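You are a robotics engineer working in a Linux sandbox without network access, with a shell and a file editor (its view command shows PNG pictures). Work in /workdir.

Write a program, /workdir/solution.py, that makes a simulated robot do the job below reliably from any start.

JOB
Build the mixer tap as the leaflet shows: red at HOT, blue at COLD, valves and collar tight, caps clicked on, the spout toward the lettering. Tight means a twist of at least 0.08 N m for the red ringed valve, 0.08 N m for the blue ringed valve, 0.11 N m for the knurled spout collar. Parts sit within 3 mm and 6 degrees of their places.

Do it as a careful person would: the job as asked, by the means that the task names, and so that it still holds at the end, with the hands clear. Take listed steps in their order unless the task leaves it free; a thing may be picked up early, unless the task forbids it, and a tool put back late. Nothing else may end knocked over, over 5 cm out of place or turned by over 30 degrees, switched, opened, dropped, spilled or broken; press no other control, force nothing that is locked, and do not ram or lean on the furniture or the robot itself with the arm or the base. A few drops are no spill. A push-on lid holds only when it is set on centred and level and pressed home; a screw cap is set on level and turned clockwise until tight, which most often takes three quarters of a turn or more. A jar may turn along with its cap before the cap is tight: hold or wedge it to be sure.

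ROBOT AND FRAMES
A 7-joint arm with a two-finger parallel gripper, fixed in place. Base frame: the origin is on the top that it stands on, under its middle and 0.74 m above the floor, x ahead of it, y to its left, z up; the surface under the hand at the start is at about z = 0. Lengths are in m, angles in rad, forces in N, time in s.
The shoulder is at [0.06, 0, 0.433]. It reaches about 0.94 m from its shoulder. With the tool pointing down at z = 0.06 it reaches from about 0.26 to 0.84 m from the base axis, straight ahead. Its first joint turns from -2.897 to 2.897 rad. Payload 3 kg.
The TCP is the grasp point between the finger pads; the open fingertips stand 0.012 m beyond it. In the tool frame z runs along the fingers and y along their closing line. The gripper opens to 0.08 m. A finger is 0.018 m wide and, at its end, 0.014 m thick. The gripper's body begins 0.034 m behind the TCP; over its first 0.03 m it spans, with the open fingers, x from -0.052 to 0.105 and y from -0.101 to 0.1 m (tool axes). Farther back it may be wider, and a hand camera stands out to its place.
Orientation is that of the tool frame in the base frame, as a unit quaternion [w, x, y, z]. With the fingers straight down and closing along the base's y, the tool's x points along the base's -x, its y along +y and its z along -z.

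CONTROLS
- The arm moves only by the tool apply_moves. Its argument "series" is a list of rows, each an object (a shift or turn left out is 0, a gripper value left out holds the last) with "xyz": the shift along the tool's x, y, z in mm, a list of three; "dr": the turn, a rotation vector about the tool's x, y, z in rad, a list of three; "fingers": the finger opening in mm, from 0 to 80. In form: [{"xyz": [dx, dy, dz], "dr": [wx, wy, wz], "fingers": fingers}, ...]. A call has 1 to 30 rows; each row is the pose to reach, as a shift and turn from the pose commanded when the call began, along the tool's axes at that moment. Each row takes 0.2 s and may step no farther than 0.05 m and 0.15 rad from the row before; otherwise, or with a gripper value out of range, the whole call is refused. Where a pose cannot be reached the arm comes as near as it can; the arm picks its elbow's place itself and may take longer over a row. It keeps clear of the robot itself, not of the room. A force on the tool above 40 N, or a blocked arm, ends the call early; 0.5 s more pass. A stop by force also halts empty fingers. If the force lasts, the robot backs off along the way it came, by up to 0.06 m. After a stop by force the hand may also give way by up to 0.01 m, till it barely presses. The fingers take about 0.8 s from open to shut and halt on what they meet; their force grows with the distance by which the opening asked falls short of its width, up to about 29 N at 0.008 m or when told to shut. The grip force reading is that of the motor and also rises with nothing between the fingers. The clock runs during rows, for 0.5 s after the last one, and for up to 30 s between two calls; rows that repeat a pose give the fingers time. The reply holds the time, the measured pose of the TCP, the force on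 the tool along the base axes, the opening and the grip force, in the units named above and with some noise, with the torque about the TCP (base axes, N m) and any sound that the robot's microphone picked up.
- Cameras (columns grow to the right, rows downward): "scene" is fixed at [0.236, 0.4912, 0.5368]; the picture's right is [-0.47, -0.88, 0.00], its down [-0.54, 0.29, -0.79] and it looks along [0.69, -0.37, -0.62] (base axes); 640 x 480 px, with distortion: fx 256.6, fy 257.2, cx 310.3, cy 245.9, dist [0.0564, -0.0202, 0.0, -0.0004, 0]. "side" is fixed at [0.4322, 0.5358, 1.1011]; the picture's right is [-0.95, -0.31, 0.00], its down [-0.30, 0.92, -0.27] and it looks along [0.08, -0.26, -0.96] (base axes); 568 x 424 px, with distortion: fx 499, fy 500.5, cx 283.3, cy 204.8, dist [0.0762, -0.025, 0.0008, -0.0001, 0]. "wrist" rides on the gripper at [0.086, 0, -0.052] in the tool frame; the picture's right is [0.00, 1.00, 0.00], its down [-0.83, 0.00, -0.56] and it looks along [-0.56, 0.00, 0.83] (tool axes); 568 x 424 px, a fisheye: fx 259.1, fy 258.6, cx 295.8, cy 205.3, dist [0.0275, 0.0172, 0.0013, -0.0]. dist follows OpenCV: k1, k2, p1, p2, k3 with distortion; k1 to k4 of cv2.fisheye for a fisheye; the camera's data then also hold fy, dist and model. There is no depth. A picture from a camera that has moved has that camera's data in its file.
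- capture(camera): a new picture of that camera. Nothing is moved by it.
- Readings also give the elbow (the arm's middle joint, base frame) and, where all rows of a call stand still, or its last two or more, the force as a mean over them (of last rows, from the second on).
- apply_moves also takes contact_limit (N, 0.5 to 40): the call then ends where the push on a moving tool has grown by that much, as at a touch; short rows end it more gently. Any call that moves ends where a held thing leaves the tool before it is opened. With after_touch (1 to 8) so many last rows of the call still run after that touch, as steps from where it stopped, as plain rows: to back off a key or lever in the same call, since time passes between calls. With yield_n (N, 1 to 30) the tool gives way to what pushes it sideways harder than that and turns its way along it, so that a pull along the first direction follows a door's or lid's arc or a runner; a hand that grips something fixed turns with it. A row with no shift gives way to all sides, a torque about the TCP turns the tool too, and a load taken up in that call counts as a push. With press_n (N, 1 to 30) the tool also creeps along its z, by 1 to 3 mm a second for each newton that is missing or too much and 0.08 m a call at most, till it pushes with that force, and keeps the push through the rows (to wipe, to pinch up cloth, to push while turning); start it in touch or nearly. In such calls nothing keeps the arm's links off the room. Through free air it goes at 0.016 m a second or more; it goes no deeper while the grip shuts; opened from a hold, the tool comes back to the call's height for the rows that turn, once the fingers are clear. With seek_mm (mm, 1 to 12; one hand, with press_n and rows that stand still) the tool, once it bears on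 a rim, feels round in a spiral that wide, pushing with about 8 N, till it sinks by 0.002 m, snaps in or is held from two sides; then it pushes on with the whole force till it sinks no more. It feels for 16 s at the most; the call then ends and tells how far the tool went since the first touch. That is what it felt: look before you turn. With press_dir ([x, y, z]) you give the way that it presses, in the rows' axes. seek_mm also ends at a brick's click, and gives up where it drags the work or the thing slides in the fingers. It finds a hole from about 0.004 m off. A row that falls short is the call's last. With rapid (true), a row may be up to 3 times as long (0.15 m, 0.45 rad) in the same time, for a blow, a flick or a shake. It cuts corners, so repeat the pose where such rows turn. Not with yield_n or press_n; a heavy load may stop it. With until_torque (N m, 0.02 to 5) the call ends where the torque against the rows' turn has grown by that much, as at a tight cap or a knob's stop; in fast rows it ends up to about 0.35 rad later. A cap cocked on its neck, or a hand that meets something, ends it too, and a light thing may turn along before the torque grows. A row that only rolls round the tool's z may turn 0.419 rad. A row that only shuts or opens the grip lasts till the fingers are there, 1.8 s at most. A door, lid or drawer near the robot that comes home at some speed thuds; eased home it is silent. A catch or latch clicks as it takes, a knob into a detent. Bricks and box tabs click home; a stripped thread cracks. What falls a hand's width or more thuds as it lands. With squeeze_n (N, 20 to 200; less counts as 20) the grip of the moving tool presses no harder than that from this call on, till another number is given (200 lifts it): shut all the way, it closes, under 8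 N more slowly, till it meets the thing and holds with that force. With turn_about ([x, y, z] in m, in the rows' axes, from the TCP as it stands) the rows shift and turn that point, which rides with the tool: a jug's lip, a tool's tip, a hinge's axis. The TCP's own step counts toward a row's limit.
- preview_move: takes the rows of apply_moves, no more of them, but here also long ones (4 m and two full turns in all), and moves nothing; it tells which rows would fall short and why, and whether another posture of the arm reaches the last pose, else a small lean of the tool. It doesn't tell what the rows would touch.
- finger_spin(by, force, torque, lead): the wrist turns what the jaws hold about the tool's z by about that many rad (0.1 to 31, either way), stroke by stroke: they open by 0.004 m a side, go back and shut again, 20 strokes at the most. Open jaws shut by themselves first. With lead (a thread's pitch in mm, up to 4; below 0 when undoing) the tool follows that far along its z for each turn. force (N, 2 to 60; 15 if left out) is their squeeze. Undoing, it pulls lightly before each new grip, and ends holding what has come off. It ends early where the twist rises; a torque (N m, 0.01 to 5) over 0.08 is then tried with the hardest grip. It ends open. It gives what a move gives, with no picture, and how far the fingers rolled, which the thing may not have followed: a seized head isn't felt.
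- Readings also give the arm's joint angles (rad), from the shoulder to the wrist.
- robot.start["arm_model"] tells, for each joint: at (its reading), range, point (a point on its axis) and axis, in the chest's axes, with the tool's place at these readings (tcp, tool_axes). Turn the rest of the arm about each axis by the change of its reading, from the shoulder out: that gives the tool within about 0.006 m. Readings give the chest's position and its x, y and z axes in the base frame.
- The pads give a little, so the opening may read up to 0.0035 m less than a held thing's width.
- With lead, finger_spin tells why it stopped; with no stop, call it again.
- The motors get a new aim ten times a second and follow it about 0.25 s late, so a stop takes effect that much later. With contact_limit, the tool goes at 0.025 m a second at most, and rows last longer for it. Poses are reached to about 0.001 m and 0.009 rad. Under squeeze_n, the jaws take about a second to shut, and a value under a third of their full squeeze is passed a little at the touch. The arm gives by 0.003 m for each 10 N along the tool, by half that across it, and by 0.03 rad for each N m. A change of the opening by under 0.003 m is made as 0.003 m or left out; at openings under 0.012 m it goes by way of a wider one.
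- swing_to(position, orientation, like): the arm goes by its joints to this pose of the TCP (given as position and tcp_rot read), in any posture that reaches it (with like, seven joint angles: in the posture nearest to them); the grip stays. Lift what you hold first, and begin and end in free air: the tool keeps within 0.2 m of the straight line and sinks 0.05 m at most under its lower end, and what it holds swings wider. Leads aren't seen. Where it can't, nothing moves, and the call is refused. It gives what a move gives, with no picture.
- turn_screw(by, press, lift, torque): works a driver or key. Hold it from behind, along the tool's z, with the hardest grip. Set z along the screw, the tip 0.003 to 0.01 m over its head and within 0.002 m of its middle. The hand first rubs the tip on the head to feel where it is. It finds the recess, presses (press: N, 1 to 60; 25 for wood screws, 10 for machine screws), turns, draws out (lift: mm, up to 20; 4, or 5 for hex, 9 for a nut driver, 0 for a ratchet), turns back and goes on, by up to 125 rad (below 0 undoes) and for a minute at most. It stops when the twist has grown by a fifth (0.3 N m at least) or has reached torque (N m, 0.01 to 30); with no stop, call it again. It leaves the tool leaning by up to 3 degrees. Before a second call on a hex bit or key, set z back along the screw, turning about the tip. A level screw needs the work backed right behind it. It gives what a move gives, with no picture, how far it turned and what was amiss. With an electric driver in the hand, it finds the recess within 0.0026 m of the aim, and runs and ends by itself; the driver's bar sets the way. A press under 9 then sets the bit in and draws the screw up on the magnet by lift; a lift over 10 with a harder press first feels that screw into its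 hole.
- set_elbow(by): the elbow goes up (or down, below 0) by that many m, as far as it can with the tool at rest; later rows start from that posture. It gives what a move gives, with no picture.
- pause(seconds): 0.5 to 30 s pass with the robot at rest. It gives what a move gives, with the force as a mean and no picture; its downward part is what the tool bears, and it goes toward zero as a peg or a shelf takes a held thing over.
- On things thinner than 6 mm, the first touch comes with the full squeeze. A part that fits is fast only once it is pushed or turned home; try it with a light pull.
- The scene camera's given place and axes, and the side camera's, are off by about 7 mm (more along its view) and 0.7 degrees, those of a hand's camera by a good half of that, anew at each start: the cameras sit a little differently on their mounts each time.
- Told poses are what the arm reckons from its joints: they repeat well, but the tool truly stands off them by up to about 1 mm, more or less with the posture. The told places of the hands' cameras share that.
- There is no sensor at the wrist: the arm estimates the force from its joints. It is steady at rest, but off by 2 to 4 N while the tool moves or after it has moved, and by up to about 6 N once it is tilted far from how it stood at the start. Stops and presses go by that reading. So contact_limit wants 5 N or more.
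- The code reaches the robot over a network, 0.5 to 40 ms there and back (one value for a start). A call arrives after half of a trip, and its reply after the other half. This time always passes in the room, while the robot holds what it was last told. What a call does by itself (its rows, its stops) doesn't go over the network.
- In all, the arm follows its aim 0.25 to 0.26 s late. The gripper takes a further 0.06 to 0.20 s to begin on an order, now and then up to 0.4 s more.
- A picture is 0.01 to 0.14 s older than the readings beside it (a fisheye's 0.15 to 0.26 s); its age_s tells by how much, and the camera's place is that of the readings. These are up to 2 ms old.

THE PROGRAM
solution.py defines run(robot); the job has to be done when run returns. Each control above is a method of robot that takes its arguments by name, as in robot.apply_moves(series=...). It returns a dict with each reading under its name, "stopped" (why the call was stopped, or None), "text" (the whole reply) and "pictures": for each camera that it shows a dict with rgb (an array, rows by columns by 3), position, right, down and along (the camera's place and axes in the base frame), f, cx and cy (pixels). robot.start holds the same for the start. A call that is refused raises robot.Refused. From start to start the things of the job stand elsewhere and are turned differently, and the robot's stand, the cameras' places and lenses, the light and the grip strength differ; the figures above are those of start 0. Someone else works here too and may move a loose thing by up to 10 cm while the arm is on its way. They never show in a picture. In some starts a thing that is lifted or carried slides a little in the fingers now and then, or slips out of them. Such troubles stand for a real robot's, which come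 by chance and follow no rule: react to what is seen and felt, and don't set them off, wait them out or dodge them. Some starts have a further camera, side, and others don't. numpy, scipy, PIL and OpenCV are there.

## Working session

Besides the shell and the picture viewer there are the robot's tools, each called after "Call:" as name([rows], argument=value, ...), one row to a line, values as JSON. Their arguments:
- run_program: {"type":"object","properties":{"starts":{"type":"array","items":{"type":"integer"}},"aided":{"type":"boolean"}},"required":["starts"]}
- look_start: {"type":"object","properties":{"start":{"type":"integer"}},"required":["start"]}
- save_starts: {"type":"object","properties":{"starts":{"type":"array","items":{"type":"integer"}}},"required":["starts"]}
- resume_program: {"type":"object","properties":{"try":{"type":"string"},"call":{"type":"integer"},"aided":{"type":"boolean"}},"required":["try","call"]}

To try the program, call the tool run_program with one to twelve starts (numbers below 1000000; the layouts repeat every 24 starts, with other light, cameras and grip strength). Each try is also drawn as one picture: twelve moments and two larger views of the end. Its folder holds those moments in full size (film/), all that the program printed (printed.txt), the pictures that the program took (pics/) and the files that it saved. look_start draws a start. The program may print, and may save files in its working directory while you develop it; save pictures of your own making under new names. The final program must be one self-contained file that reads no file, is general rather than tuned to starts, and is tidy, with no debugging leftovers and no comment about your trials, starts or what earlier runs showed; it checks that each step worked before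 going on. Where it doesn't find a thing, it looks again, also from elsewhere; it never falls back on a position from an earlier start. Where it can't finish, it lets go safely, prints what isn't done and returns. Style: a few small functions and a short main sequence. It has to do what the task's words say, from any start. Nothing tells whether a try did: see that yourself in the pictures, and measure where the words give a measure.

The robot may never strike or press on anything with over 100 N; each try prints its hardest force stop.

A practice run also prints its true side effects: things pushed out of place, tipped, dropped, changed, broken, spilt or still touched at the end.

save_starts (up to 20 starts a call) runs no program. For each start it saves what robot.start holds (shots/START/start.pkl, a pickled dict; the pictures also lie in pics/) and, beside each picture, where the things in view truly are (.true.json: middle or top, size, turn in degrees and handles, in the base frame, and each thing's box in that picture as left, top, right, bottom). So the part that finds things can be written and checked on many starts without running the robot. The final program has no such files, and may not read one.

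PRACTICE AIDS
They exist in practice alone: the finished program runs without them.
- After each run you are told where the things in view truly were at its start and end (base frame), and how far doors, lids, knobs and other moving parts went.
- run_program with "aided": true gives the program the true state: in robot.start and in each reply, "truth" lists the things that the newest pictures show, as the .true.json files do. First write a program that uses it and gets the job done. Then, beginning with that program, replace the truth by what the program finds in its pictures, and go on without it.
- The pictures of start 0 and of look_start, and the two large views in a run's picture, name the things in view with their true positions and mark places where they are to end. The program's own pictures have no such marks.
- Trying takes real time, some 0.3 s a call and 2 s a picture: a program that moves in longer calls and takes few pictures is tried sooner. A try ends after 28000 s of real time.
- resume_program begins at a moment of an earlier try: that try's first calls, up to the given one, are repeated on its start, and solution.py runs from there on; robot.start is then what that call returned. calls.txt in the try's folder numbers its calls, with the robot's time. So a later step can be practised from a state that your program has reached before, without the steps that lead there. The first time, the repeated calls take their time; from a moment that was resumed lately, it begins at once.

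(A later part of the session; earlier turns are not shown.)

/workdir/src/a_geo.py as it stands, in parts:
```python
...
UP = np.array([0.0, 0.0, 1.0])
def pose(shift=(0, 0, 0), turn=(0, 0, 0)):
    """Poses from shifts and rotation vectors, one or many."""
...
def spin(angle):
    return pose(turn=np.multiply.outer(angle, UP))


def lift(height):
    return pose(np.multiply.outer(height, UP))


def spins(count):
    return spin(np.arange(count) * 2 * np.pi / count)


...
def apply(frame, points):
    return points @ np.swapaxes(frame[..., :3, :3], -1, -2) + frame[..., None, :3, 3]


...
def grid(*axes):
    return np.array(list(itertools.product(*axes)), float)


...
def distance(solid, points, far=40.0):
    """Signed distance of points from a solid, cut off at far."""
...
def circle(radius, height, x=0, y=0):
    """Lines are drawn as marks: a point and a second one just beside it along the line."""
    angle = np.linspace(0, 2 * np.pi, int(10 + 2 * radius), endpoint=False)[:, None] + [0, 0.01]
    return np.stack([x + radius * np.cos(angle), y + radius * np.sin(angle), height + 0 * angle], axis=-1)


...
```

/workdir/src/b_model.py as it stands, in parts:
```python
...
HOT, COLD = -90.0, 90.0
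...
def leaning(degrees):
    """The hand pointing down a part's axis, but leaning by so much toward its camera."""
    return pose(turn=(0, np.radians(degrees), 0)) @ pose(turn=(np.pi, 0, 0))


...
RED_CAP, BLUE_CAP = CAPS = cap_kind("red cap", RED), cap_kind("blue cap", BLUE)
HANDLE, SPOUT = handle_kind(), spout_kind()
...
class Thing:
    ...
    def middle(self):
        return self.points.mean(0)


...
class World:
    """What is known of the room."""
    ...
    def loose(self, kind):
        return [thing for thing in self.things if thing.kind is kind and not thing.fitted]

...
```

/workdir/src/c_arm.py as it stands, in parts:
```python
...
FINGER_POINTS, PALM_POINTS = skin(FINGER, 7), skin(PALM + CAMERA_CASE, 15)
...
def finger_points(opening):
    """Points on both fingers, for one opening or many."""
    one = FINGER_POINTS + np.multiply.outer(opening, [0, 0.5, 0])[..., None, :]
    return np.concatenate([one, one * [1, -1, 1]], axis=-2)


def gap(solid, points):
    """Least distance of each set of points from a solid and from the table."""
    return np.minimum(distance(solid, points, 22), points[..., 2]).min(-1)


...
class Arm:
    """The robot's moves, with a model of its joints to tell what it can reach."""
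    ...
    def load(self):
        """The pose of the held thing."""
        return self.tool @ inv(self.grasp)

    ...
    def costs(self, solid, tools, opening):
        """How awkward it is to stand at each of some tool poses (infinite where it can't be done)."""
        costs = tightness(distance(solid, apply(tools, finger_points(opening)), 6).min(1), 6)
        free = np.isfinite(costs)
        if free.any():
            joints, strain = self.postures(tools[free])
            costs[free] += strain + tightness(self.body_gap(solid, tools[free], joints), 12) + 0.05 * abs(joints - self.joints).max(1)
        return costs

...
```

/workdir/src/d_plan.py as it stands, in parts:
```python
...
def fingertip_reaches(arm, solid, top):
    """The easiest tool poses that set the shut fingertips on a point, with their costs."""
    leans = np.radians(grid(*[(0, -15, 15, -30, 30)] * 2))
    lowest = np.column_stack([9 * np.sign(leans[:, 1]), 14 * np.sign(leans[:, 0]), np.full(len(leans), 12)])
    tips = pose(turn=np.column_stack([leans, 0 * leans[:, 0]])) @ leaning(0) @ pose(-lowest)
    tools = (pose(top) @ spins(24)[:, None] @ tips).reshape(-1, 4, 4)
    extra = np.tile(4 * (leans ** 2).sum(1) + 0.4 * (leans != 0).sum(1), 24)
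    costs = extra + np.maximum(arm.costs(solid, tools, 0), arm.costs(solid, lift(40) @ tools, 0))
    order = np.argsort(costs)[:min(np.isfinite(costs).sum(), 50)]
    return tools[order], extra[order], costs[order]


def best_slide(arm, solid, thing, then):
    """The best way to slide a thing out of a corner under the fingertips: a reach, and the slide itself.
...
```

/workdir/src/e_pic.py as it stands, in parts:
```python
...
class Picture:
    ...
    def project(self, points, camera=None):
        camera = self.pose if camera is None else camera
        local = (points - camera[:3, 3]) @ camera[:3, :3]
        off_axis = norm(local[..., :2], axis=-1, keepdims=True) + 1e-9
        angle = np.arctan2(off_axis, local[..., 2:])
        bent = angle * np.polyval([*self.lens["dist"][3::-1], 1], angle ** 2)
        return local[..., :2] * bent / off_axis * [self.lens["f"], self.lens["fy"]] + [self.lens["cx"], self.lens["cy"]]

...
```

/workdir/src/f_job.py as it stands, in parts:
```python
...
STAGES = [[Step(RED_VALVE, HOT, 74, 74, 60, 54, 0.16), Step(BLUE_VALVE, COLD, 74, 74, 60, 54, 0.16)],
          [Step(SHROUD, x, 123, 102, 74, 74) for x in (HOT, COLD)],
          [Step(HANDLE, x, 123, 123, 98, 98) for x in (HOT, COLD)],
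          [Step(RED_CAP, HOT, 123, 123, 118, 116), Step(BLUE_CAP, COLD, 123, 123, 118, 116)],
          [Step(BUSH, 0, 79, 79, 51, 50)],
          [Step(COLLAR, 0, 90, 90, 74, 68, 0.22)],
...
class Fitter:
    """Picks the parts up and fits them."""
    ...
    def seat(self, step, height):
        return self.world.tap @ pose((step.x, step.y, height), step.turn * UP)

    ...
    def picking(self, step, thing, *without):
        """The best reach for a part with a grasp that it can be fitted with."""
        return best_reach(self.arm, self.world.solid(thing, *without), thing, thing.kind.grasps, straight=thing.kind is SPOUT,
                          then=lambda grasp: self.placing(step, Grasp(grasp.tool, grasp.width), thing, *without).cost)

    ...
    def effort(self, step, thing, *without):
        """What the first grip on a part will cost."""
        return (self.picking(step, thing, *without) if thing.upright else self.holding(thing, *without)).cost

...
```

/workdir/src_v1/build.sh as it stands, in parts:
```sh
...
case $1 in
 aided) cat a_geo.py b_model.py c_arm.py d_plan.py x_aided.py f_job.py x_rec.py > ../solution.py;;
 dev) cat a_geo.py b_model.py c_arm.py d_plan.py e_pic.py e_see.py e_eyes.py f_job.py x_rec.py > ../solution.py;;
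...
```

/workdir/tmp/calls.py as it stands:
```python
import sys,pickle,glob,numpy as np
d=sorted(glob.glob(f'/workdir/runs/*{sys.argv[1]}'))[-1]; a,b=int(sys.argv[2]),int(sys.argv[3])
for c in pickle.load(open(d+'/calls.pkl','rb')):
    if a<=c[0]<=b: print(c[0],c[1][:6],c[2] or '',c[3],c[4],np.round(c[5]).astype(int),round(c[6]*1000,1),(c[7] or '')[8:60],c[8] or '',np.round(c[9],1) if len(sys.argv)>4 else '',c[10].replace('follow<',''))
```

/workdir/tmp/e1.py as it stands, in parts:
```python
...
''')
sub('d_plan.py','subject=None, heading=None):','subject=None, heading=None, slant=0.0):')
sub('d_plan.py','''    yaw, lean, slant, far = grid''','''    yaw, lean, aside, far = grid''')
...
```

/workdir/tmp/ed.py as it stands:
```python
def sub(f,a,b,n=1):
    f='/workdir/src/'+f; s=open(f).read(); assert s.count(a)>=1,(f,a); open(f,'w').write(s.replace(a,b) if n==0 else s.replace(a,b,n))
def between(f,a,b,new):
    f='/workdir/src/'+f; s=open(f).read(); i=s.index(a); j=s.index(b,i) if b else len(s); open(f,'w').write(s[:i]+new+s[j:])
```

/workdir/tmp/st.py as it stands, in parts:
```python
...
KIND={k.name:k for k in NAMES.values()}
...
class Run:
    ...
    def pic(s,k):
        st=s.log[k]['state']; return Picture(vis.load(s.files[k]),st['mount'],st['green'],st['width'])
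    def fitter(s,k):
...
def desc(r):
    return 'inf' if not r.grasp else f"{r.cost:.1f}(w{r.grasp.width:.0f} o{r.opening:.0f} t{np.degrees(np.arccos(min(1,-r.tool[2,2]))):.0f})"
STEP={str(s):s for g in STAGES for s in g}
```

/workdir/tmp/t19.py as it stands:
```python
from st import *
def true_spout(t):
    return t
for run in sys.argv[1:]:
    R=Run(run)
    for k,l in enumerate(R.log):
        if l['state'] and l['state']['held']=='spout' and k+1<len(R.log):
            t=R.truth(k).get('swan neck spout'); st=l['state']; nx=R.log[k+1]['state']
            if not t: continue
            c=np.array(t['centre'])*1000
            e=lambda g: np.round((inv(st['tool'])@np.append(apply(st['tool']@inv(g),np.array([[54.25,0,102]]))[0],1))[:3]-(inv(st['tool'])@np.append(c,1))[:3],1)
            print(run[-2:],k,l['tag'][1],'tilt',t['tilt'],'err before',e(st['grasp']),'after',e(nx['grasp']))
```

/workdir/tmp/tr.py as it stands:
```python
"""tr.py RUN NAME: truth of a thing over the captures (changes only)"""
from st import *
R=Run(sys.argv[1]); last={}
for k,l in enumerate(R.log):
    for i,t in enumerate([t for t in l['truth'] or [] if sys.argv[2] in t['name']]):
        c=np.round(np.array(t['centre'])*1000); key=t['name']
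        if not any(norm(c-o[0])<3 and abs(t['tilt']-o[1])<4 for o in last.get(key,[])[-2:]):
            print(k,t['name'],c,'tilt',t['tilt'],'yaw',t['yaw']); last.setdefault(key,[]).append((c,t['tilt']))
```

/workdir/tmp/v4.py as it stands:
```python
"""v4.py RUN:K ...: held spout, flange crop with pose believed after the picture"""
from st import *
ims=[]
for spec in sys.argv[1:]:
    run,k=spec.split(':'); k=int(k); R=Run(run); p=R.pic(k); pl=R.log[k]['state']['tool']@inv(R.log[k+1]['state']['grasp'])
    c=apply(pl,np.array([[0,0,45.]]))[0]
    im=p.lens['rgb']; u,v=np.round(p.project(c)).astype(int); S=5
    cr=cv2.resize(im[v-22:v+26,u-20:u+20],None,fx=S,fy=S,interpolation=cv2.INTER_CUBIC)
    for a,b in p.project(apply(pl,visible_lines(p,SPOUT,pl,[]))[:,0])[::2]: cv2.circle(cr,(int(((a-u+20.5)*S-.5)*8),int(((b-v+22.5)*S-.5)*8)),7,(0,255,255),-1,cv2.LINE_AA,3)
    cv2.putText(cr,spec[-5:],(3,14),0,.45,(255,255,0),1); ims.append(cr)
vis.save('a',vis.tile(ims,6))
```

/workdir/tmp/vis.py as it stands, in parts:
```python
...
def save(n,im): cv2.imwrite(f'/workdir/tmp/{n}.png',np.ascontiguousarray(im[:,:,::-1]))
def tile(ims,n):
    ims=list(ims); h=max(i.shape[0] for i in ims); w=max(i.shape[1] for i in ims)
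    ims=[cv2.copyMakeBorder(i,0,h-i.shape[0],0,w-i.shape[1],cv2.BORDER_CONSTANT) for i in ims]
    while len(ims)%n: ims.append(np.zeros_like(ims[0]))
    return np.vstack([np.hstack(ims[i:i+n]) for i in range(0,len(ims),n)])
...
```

View /workdir/tmp/a.png

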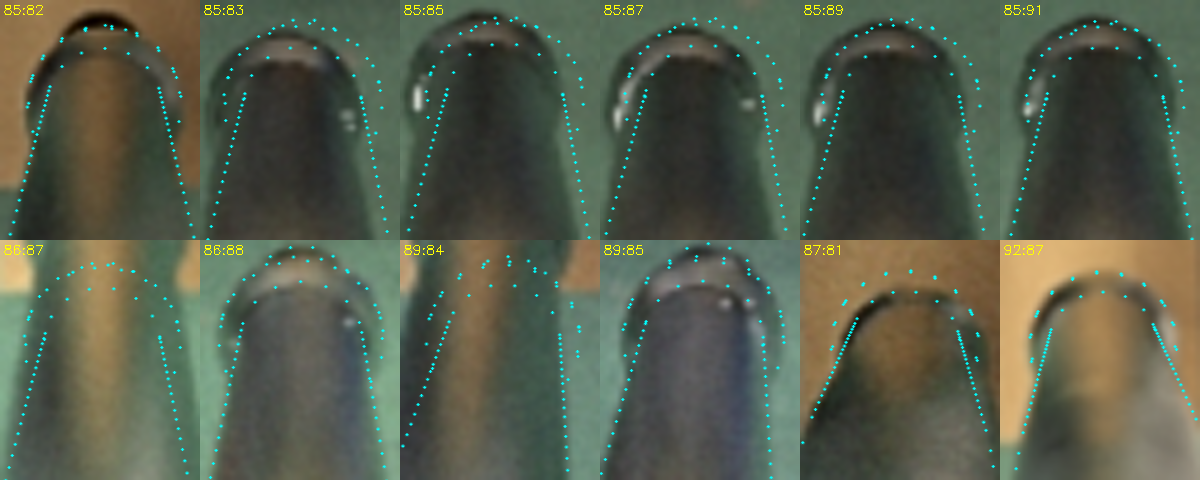

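```bash
cd /workdir/tmp
python3 calls.py 042_start84 320 326; python3 calls.py 042_start84 335 339; python3 calls.py 042_start86 260 270; python3 tr.py 042_start84 "red handle cap" | head -4; python3 - <<'E'
from st import *
ims=[]
for run,k in (('042_start84',64),('042_start84',66),('042_start86',55),('042_start95',63)):
    R=Run(run); F=R.fitter(k); p=R.pic(k); im=p.lens['rgb'].copy()
    for t in F.world.things:
        if not t.fitted:
            m=apply(t.pose,t.kind.rings)
            for u,v in p.project(m[:,0])[::2]: cv2.circle(im,(int(u*8),int(v*8)),4,(0,255,255),-1,cv2.LINE_AA,3)
    cv2.putText(im,f'{run} {k}',(3,14),0,.5,(255,255,0),1); ims.append(im)
vis.save('a',vis.tile(ims,2))
E
```

```text
321 apply_ {'contact_limit': 12} 2 [148.5 230.2  34.6] [-2 -3  3] 0.0    do<line<settle
322 apply_ {'contact_limit': 5} 8 [149.  230.8  28.6] [0 0 3] 0.0 in row 5: the force on the tool changed by as much a   do<line<slide
323 apply_  1 [149.  230.8  28.4] [-1 -2 13] 0.0    do<line<slide
324 apply_ {'contact_limit': 16} 25 [148.3 232.2  28.8] [0 0 1] 0.0 in row 3: the force on the tool passed its limit at    do<line<slide
325 apply_  2 [148.5 232.2  28.6] [-1  0  2] 14.0    do<fingers<recover<build
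326 apply_  1 [148.5 231.1  58.3] [1 2 2] 14.0    do<line<recover
335 apply_ {'contact_limit': 12} 2 [145.6 232.   33.9] [ 0 -1  3] 0.0    do<line<settle
336 apply_ {'contact_limit': 5} 8 [145.8 231.7  28.5] [ 0 -1  4] 0.0 in row 5: the force on the tool changed by as much a   do<line<slide
337 apply_  1 [145.8 231.7  28.3] [-1 -3 14] 0.0    do<line<slide
338 apply_ {'contact_limit': 16} 25 [127.6 279.2  28.5] [ 0 -2  3] 0.0 in row 15: the force on the tool passed its limit at   do<line<slide
339 apply_  2 [127.6 279.2  28.4] [ 0 -2  2] 14.0    do<fingers<recover<build
260 apply_  2 [584.5 626.5  71.9] [-2 -1  1] 45.0    do<fingers<approach<grip
261 pause {'seconds': 0.5} 0 [584.6 626.5  71.9] [-2 -1  1] 45.0    do<wait<look<refit
263 apply_ {'contact_limit': 12} 1 [583.9 625.3  73. ] [-2  0  0] 45.0    do<line<settle
264 apply_ {'contact_limit': 9} 2 [582.9 625.7  16.9] [-1 -1 -1] 45.0    do<line<grip
265 apply_ {'contact_limit': 12} 1 [584.  626.4  16.7] [-1 -2 -1] 45.0    do<line<settle
266 apply_  2 [585.8 627.5  20.1] [ 0 -1  2] 23.6 in row 1: the force on the tool passed its limit at    do<fingers<grip<take
267 apply_  1 [585.7 627.5  23.7] [-1  1 -1] 23.6    do<line<take
268 apply_  2 [584.3 625.3  77.8] [0 1 0] 23.8    do<line<take
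269 pause {'seconds': 0.5} 0 [584.2 625.5  77.8] [0 1 0] 23.8    do<wait<look<take
0 red handle cap [150. 232.   7.] tilt 0 yaw -156.0
65 red handle cap [147. 233.   7.] tilt 0 yaw -156.0
67 red handle cap [128. 280.   7.] tilt 0 yaw -156.0
71 red handle cap [128. 280.  67.] tilt 0 yaw -157.0
```

View /workdir/tmp/a.png

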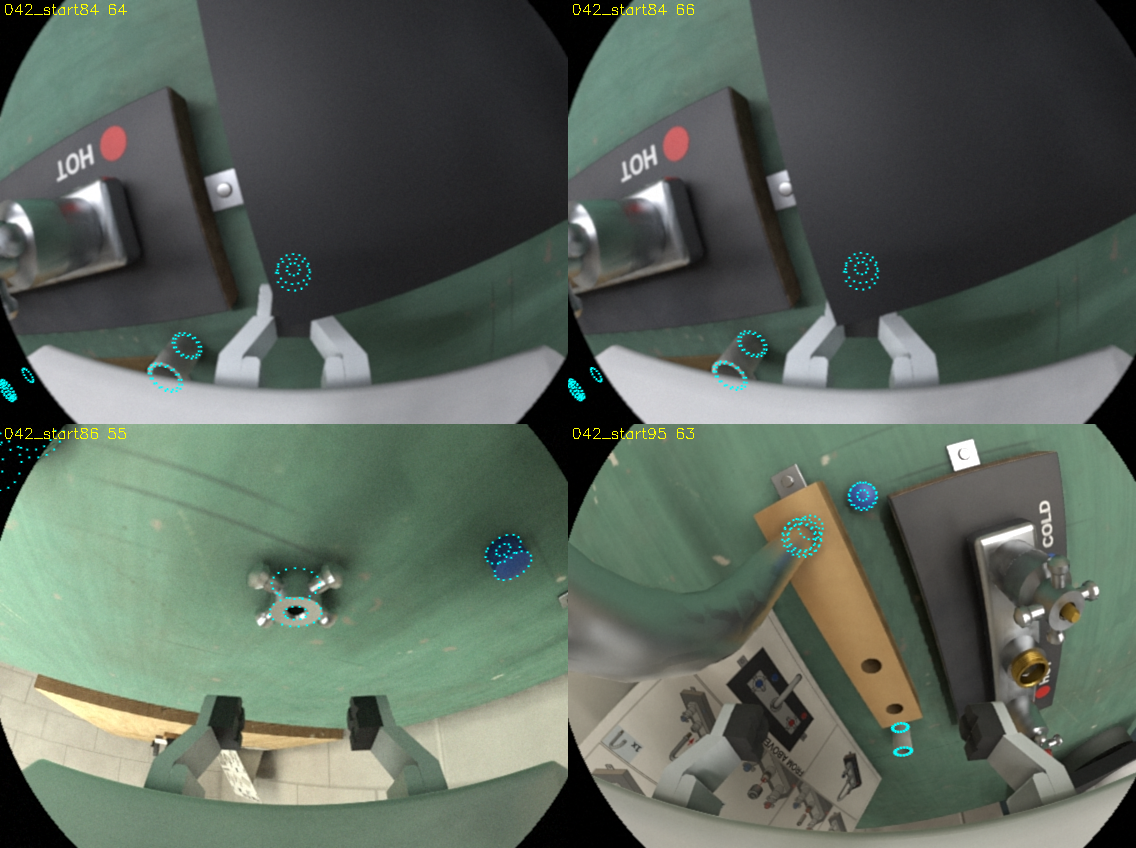

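```bash
cd /workdir/tmp; cat > t20.py <<'E'
from st import *
R=Run('042_start95'); F=R.fitter(65); w=F.world; a=F.arm
th=w.loose(BLUE_CAP)[0]; sp=w.loose(SPOUT)[0]; print(np.round(inv(w.tap)@th.pose)[:3,3], np.round(w.tap[:3,3]))
st=STEP['blue cap at COLD']
print('no spout',desc(F.picking(st,th,sp)))
top=th.pose[:3,3]+14*UP
for name,solid in (('all',w.solid(th)),('no spout',w.solid(th,sp))):
    t,e,c=fingertip_reaches(a,solid,top); print(name,len(t),np.round(c[:5],1))
solid=w.solid(th)
leans=np.radians(grid(np.arange(-50,51,5),np.arange(-50,51,5)))
lowest=np.column_stack([9*np.sign(leans[:,1]),14*np.sign(leans[:,0]),np.full(len(leans),12)])
tips=pose(turn=np.column_stack([leans,0*leans[:,0]]))@leaning(0)@pose(-lowest)
for off in ((0,0),(5,0),(0,-5),(5,-5),(-5,-5),(-5,0)):
  tools=(pose(top+[*off,0])@spins(24)[:,None]@tips).reshape(-1,4,4)
  f=distance(solid,apply(tools,finger_points(0)),6).min(1); ok=f>0.4
  pg=gap(solid,apply(tools[ok],PALM_POINTS)); T=tools[ok][pg>0.4]
  c=a.costs(solid,T,0); i=np.argsort(c)[:3]
  print(off,ok.sum(),len(T),np.isfinite(c).sum(),np.round(c[i],1),[np.round((inv(w.tap)@T[j])[:3,[0,2]].T,2).tolist() for j in i[:1]])
E
python3 t20.py
```

```text
[167.  87.   0.] [550. 271.   0.]
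no spout 0.1(w21 o37 t0)
all 1 [9.9]
no spout 39 [0.  0.4 0.7 1.3 1.4]
(0, 0) 4050 111 25 [1.7 2.  2.1] [[[0.33, 0.85, 0.41], [-0.29, 0.5, -0.82]]]
(5, 0) 4702 149 32 [0.7 1.3 1.6] [[[-0.23, -0.91, -0.34], [0.17, 0.31, -0.94]]]
(0, -5) 4004 175 34 [0.7 1.4 1.4] [[[-0.23, -0.91, -0.34], [0.17, 0.31, -0.94]]]
(5, -5) 5426 212 44 [0.5 0.5 0.7] [[[-0.24, -0.94, -0.26], [0.15, 0.23, -0.96]]]
(-5, -5) 3024 146 37 [1.4 1.5 1.5] [[[-0.23, -0.91, -0.34], [0.17, 0.31, -0.94]]]
(-5, 0) 3226 88 26 [2.  2.4 2.6] [[[0.33, 0.85, 0.41], [-0.29, 0.5, -0.82]]]
```

```bash
cd /workdir/tmp; cat pt.py; cat > e.py <<'E'
from ed import *
sub('d_plan.py','''    leans = np.radians(grid(*[(0, -15, 15, -30, 30)] * 2))
    lowest = np.column_stack([9 * np.sign(leans[:, 1]), 14 * np.sign(leans[:, 0]), np.full(len(leans), 12)])''','''    leans = np.radians(grid((0, -10, 10, -20, 20, -30, 30), np.arange(-42, 43, 7)))
    lowest = np.column_stack([9 * np.sign(leans[:, 1]), 14 * np.sign(leans[:, 0]), np.full(len(leans), 12)])''')
sub('d_plan.py','''    costs = extra + np.maximum(arm.costs(solid, tools, 0), arm.costs(solid, lift(40) @ tools, 0))
''','''    costs = extra + arm.costs(solid, tools, 0)
    tools, extra, costs = (values[np.argsort(costs)[:200]] for values in (tools, extra, costs))
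    costs = np.maximum(costs, extra + arm.costs(solid, lift(40) @ tools, 0))
''')
sub('c_arm.py','''        free = np.isfinite(costs)
        if free.any():''','''        free = np.isfinite(costs)
        free[free] = gap(solid, apply(tools[free], PALM_POINTS[::4])) > 0.4
        costs[~free] = np.inf
        if free.any():''')
E
python3 e.py; cat > t20.py <<'E'
from st import *
R=Run('042_start95'); F=R.fitter(65); w=F.world; a=F.arm
th=w.loose(BLUE_CAP)[0]; sp=w.loose(SPOUT)[0]; st=STEP['blue cap at COLD']
for d in ((0,0),(2,0),(-2,0),(0,2),(0,-2)):
  old=th.pose; th.pose=pose((*d,0))@old
  t0=time.time(); t,e,c=fingertip_reaches(a,w.solid(th),th.pose[:3,3]+14*UP); print(len(t),np.round(c[:5],1),round(time.time()-t0,1))
  r,m=best_slide(a,w.solid(th),th,lambda s:F.effort(st,s,th)); print(round(r.cost,1),m is not None and np.round((m@th.pose-th.pose)[:3,3]),round(time.time()-t0,1)); th.pose=old
E
python3 t20.py
```

```text
from vt import *
LAY=pickle.load(open('/workdir/tmp/layouts.pkl','rb')); KIND={k.name:k for k in NAMES.values()}
def setup(s,valves=None):
    arm=Arm(types.SimpleNamespace(start=pickle.load(open(f'/workdir/shots/{s}/start.pkl','rb'))))
    w=World(); w.tap,w.leaflet,T=LAY[s]
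    if w.leaflet is None: w.leaflet=w.tap@pose((-71,244,0))
    w.things=[Thing(KIND[n],p) for n,p in T if valves is None or 'valve' not in n]
    if valves is not None: w.things+=[Thing(KIND[n],w.tap@inv(LAY[valves][0])@p) for n,p in LAY[valves][2] if 'valve' in n]
    for t in w.things:
        if t.kind in VALVES and abs(t.pose[2,2])<.1: t.pose[2,3]=10.5
    return arm,w
def desc(r):
    return 'inf' if not r.grasp else f"{r.cost:.1f}(w{r.grasp.width:.0f} o{r.opening:.0f} t{np.degrees(np.arccos(-r.tool[2,2])):.0f})"
if __name__=='__main__':
  for s in map(int,sys.argv[1:]):
    arm,w=setup(s); out=[]; t0=time.time(); V=[w.loose(k)[0] for k in VALVES]
    for t in V:
        out.append(f"{t.kind.name[0]}: {desc(best_reach(arm,w.solid(t),t,t.kind.grasps))} {desc(best_reach(arm,w.solid(t),t,t.kind.holds))} alone {desc(best_reach(arm,w.solid(*V),t,t.kind.holds))}")
    for t in w.things:
        if t not in V:
            r=best_reach(arm,w.solid(t,*V),t,t.kind.grasps)
            if r.cost>4: out.append(f"{t.kind.name} {desc(r)}")
    print(s,round(time.time()-t0),' | '.join(out))
7 [4.  4.3 5.9 6.4 7.3] 0.3
5.2 [ 65. -27.   0.] 1.9
6 [3.8 4.3 5.2 5.9 6.6] 0.3
5.7 [ 42. -17.   0.] 2.1
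5 [ 4.1  4.1  5.7  5.9 10.1] 0.3
5.1 [ 65. -27.   0.] 1.8
0 [] 0.3
inf False 0.6
9 [3.5 4.  4.5 4.6 4.7] 0.3
5.5 [ 42. -17.   0.] 2.1
```

```bash
cd /workdir/tmp; cat > e.py <<'E'
from ed import *
between('d_plan.py','    leans = np.radians(grid((0, -10','    costs = extra + arm.costs(solid, tools, 0)','''    roll, pitch, x, y = grid(np.radians((0, -10, 10, -20, 20, -30, 30)), np.radians(np.arange(-42, 43, 7)), (0, -4, 4), (0, -9, 9)).T
    lowest = np.column_stack([9 * np.sign(pitch) + x, 14 * np.sign(roll) + y, 12 + 0 * x])
    tips = pose(turn=np.column_stack([roll, pitch, 0 * roll])) @ leaning(0) @ pose(-lowest)
    extra = 4 * (roll ** 2 + pitch ** 2) + 0.4 * (roll != 0) + 0.4 * (pitch != 0) + abs(x) / 5 + abs(y) / 15
    sound = (roll == 0) | (x == 0) & (y == 0)
    tools, extra = (pose(top) @ spins(24)[:, None] @ tips[sound]).reshape(-1, 4, 4), np.tile(extra[sound], 24)
''')
E
python3 e.py; python3 t20.py; cat > mc.py <<'E'
"""mc.py N seed: parts moved up to 100 mm to tight spots; is there a first move?"""
from st import *
LAY=pickle.load(open('/workdir/tmp/layouts.pkl','rb'))
rng=np.random.default_rng(int(sys.argv[2])); ALL=[s for g in STAGES for s in g]; bad=0; n=0; tot=0
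while n<int(sys.argv[1]):
    s=rng.integers(24); i=rng.integers(2,10); step=ALL[i]
    F=Fitter.__new__(Fitter); F.arm=Arm(types.SimpleNamespace(start=pickle.load(open(f'/workdir/shots/{s}/start.pkl','rb')))); F.world=w=World()
    w.tap,w.leaflet,T=LAY[s]
    if w.leaflet is None: w.leaflet=w.tap@pose((-71,244,0))
    w.things=[Thing(KIND[k],p) for k,p in T]
    for d in ALL[:i]: w.things.remove(w.loose(d.kind)[rng.integers(len(w.loose(d.kind)))]); w.things.append(Thing(d.kind,F.seat(d,d.home),True))
    th=w.loose(step.kind)[rng.integers(len(w.loose(step.kind)))]; a=rng.uniform(0,6.3)
    th.pose=pose(rng.uniform(40,100)*np.array([np.cos(a),np.sin(a),0]))@th.pose@spin(rng.uniform(0,6.3))
    if distance(w.solid(th),th.points).min()<3: continue
    tot+=1; c=F.picking(step,th).cost
    if c<9: continue
    n+=1; r,m=best_slide(F.arm,w.solid(th),th,lambda t:F.effort(step,t,th))
    if min(c,r.cost)>12: print(s,step,np.round(th.middle),np.round(apply(inv(w.tap),th.middle[None])[0]),'leaf',np.round(apply(inv(w.leaflet),th.middle[None])[0,:2]),'r',round(norm(th.middle[:2])),round(c,1),round(r.cost,1))
print(n,'tight of',tot)
E
(python3 mc.py 30 1 > m1.txt & python3 mc.py 30 2 > m2.txt; wait); cat m1.txt m2.txt
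```

```text
21 [3.2 3.8 4.  4.1 4.1] 0.8
3.8 [ 71. -71.   0.] 1.9
22 [2.7 3.2 3.6 3.8 3.8] 0.7
3.6 [ 71. -71.   0.] 2.0
17 [3.7 3.8 3.8 4.1 4.1] 0.7
4.6 [ 71. -71.   0.] 2.2
10 [3.8 4.4 4.4 4.5 5.1] 0.7
4.7 [ 71. -71.   0.] 2.1
25 [2.6 3.5 3.6 3.8 3.8] 0.7
4.2 [ 71. -71.   0.] 2.0
22 blue cap at COLD [501. -83.   8.] [150.  95.   8.] leaf [ 240. -126.] r 507 inf 28.9
2 red cap at HOT [848. 360.   8.] [-303.   19.    8.] leaf [-301. -187.] r 921 inf inf
16 collar [886. 250.  16.] [436. -20.  16.] leaf [ 591. -288.] r 920 inf inf
7 red cap at HOT [855. 360.   8.] [-357.   32.    8.] leaf [-238. -220.] r 928 inf inf
4 blue cap at COLD [933. 210.   8.] [333. -10.   8.] leaf [ 424. -234.] r 956 inf inf
7 red cap at HOT [934. 281.   8.] [-357.  144.    8.] leaf [-244. -109.] r 975 inf inf
0 shroud at HOT [890. 294.  16.] [-286.  152.   16.] leaf [-207.  -94.] r 937 inf inf
10 blue cap at COLD [911. 167.   8.] [311.  47.   8.] leaf [ 445. -179.] r 926 inf inf
15 red cap at HOT [891. 303.   8.] [-300.  197.    8.] leaf [-148.  -24.] r 941 inf inf
7 red cap at HOT [903. 268.   8.] [-326.  131.    8.] leaf [-212. -121.] r 942 inf inf
1 shroud at HOT [570. 636.  16.] [351. 124.  16.] leaf [ 401. -134.] r 854 inf 12.0
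10 collar [900. 137.  16.] [300.  17.  16.] leaf [ 435. -210.] r 910 inf inf
14 handle at HOT [626. 702.   9.] [387. -17.   9.] leaf [ 564. -248.] r 940 inf inf
21 shroud at COLD [872. 262.  16.] [-250.  163.   16.] leaf [-176.  -62.] r 910 inf 14.4
23 blue cap at COLD [776. 398.   8.] [226. 128.   8.] leaf [303. -70.] r 872 inf inf
10 collar [853. 259.  16.] [253. 139.  16.] leaf [386. -89.] r 891 inf inf
3 shroud at HOT [ 838. -362.   16.] [-388.   92.   16.] leaf [-210. -140.] r 913 inf 12.3
30 tight of 546
10 blue cap at COLD [900. 166.   8.] [300.  46.   8.] leaf [ 435. -180.] r 915 inf inf
14 handle at HOT [595. 712.   9.] [372.  12.   9.] leaf [ 549. -220.] r 928 inf inf
14 handle at COLD [583. 696.   9.] [353.   9.   9.] leaf [ 530. -222.] r 908 inf inf
15 red cap at HOT [809. 410.   8.] [-318.   62.    8.] leaf [-170. -158.] r 907 inf inf
12 red cap at HOT [149. 191.   8.] [-201.   21.    8.] leaf [-133. -221.] r 242 inf inf
10 blue cap at COLD [900. 193.   8.] [300.  73.   8.] leaf [ 434. -153.] r 920 inf inf
15 red cap at HOT [853. 447.   8.] [-375.   68.    8.] leaf [-227. -150.] r 963 inf inf
11 bush [337. 824.  20.] [-524.   17.   20.] leaf [-405. -200.] r 891 inf inf
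10 blue cap at COLD [920. 189.   8.] [320.  69.   8.] leaf [ 454. -157.] r 939 inf inf
0 shroud at COLD [840. 407.  16.] [-330.   37.   16.] leaf [-244. -212.] r 934 inf inf
21 shroud at HOT [910. 270.  16.] [-283.  184.   16.] leaf [-208.  -40.] r 949 inf inf
14 handle at COLD [543. 717.   9.] [339.  52.   9.] leaf [ 515. -180.] r 899 inf inf
0 shroud at HOT [894. 371.  16.] [-344.  101.   16.] leaf [-261. -149.] r 969 inf inf
5 blue cap at COLD [795. 351.   8.] [295. 131.   8.] leaf [468. -78.] r 869 inf inf
21 shroud at COLD [836. 369.  16.] [-300.   61.   16.] leaf [-230. -161.] r 913 inf inf
16 blue cap at COLD [743. 419.   8.] [293. 149.   8.] leaf [ 457. -111.] r 853 inf inf
21 shroud at HOT [871. 316.  16.] [-288.  124.   16.] leaf [-216.  -99.] r 927 inf inf
0 shroud at COLD [818. 402.  16.] [-311.   25.   16.] leaf [-224. -222.] r 911 inf inf
7 bush [834. 406.  20.] [-375.  -16.   20.] leaf [-253. -269.] r 927 inf inf
7 bush [889. 397.  20.] [-407.   30.   20.] leaf [-288. -226.] r 973 inf inf
10 collar [868. 249.  16.] [268. 129.  16.] leaf [401. -98.] r 903 inf inf
4 blue cap at COLD [888. 206.   8.] [288. -14.   8.] leaf [ 379. -238.] r 911 inf inf
18 handle at HOT [150. 851.   9.] [-351. -170.    9.] leaf [-200. -397.] r 864 inf 12.5
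18 red cap at HOT [419. 773.   8.] [-273.   99.    8.] leaf [-117. -129.] r 879 inf inf
30 tight of 444
```

```bash
cd /workdir; ls; wc src/*
```

```text
__pycache__
pics
runs
shots
solution.py
src
src_bak_041
src_v1
start0
tmp
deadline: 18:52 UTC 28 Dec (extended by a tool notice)
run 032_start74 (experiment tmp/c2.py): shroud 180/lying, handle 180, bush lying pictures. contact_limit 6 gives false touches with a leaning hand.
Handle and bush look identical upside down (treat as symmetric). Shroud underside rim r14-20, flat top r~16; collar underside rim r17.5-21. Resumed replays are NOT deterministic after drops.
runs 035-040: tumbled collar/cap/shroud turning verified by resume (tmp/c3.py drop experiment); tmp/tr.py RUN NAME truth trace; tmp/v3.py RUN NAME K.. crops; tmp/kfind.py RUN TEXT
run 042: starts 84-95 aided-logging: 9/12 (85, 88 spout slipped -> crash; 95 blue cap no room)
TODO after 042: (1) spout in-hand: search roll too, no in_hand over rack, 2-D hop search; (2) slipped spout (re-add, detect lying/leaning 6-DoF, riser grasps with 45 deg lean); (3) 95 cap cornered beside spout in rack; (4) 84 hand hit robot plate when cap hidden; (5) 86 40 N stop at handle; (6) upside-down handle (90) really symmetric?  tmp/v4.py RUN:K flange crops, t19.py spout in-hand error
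  157   801  5998 src/a_geo.py
  223  1655 11476 src/b_model.py
    8    55   448 src/build.sh
  246  1562 13514 src/c_arm.py
  138  1086  8102 src/d_plan.py
  179  1172 10459 src/e_eyes.py
  179  1208  9644 src/e_pic.py
  181  1312 10218 src/e_see.py
  373  2040 19332 src/f_job.py
   54   236  3597 src/x_aided.py
   19    57  1059 src/x_collect.py
   35   150  2651 src/x_rec.py
 1792 11334 96498 total
```

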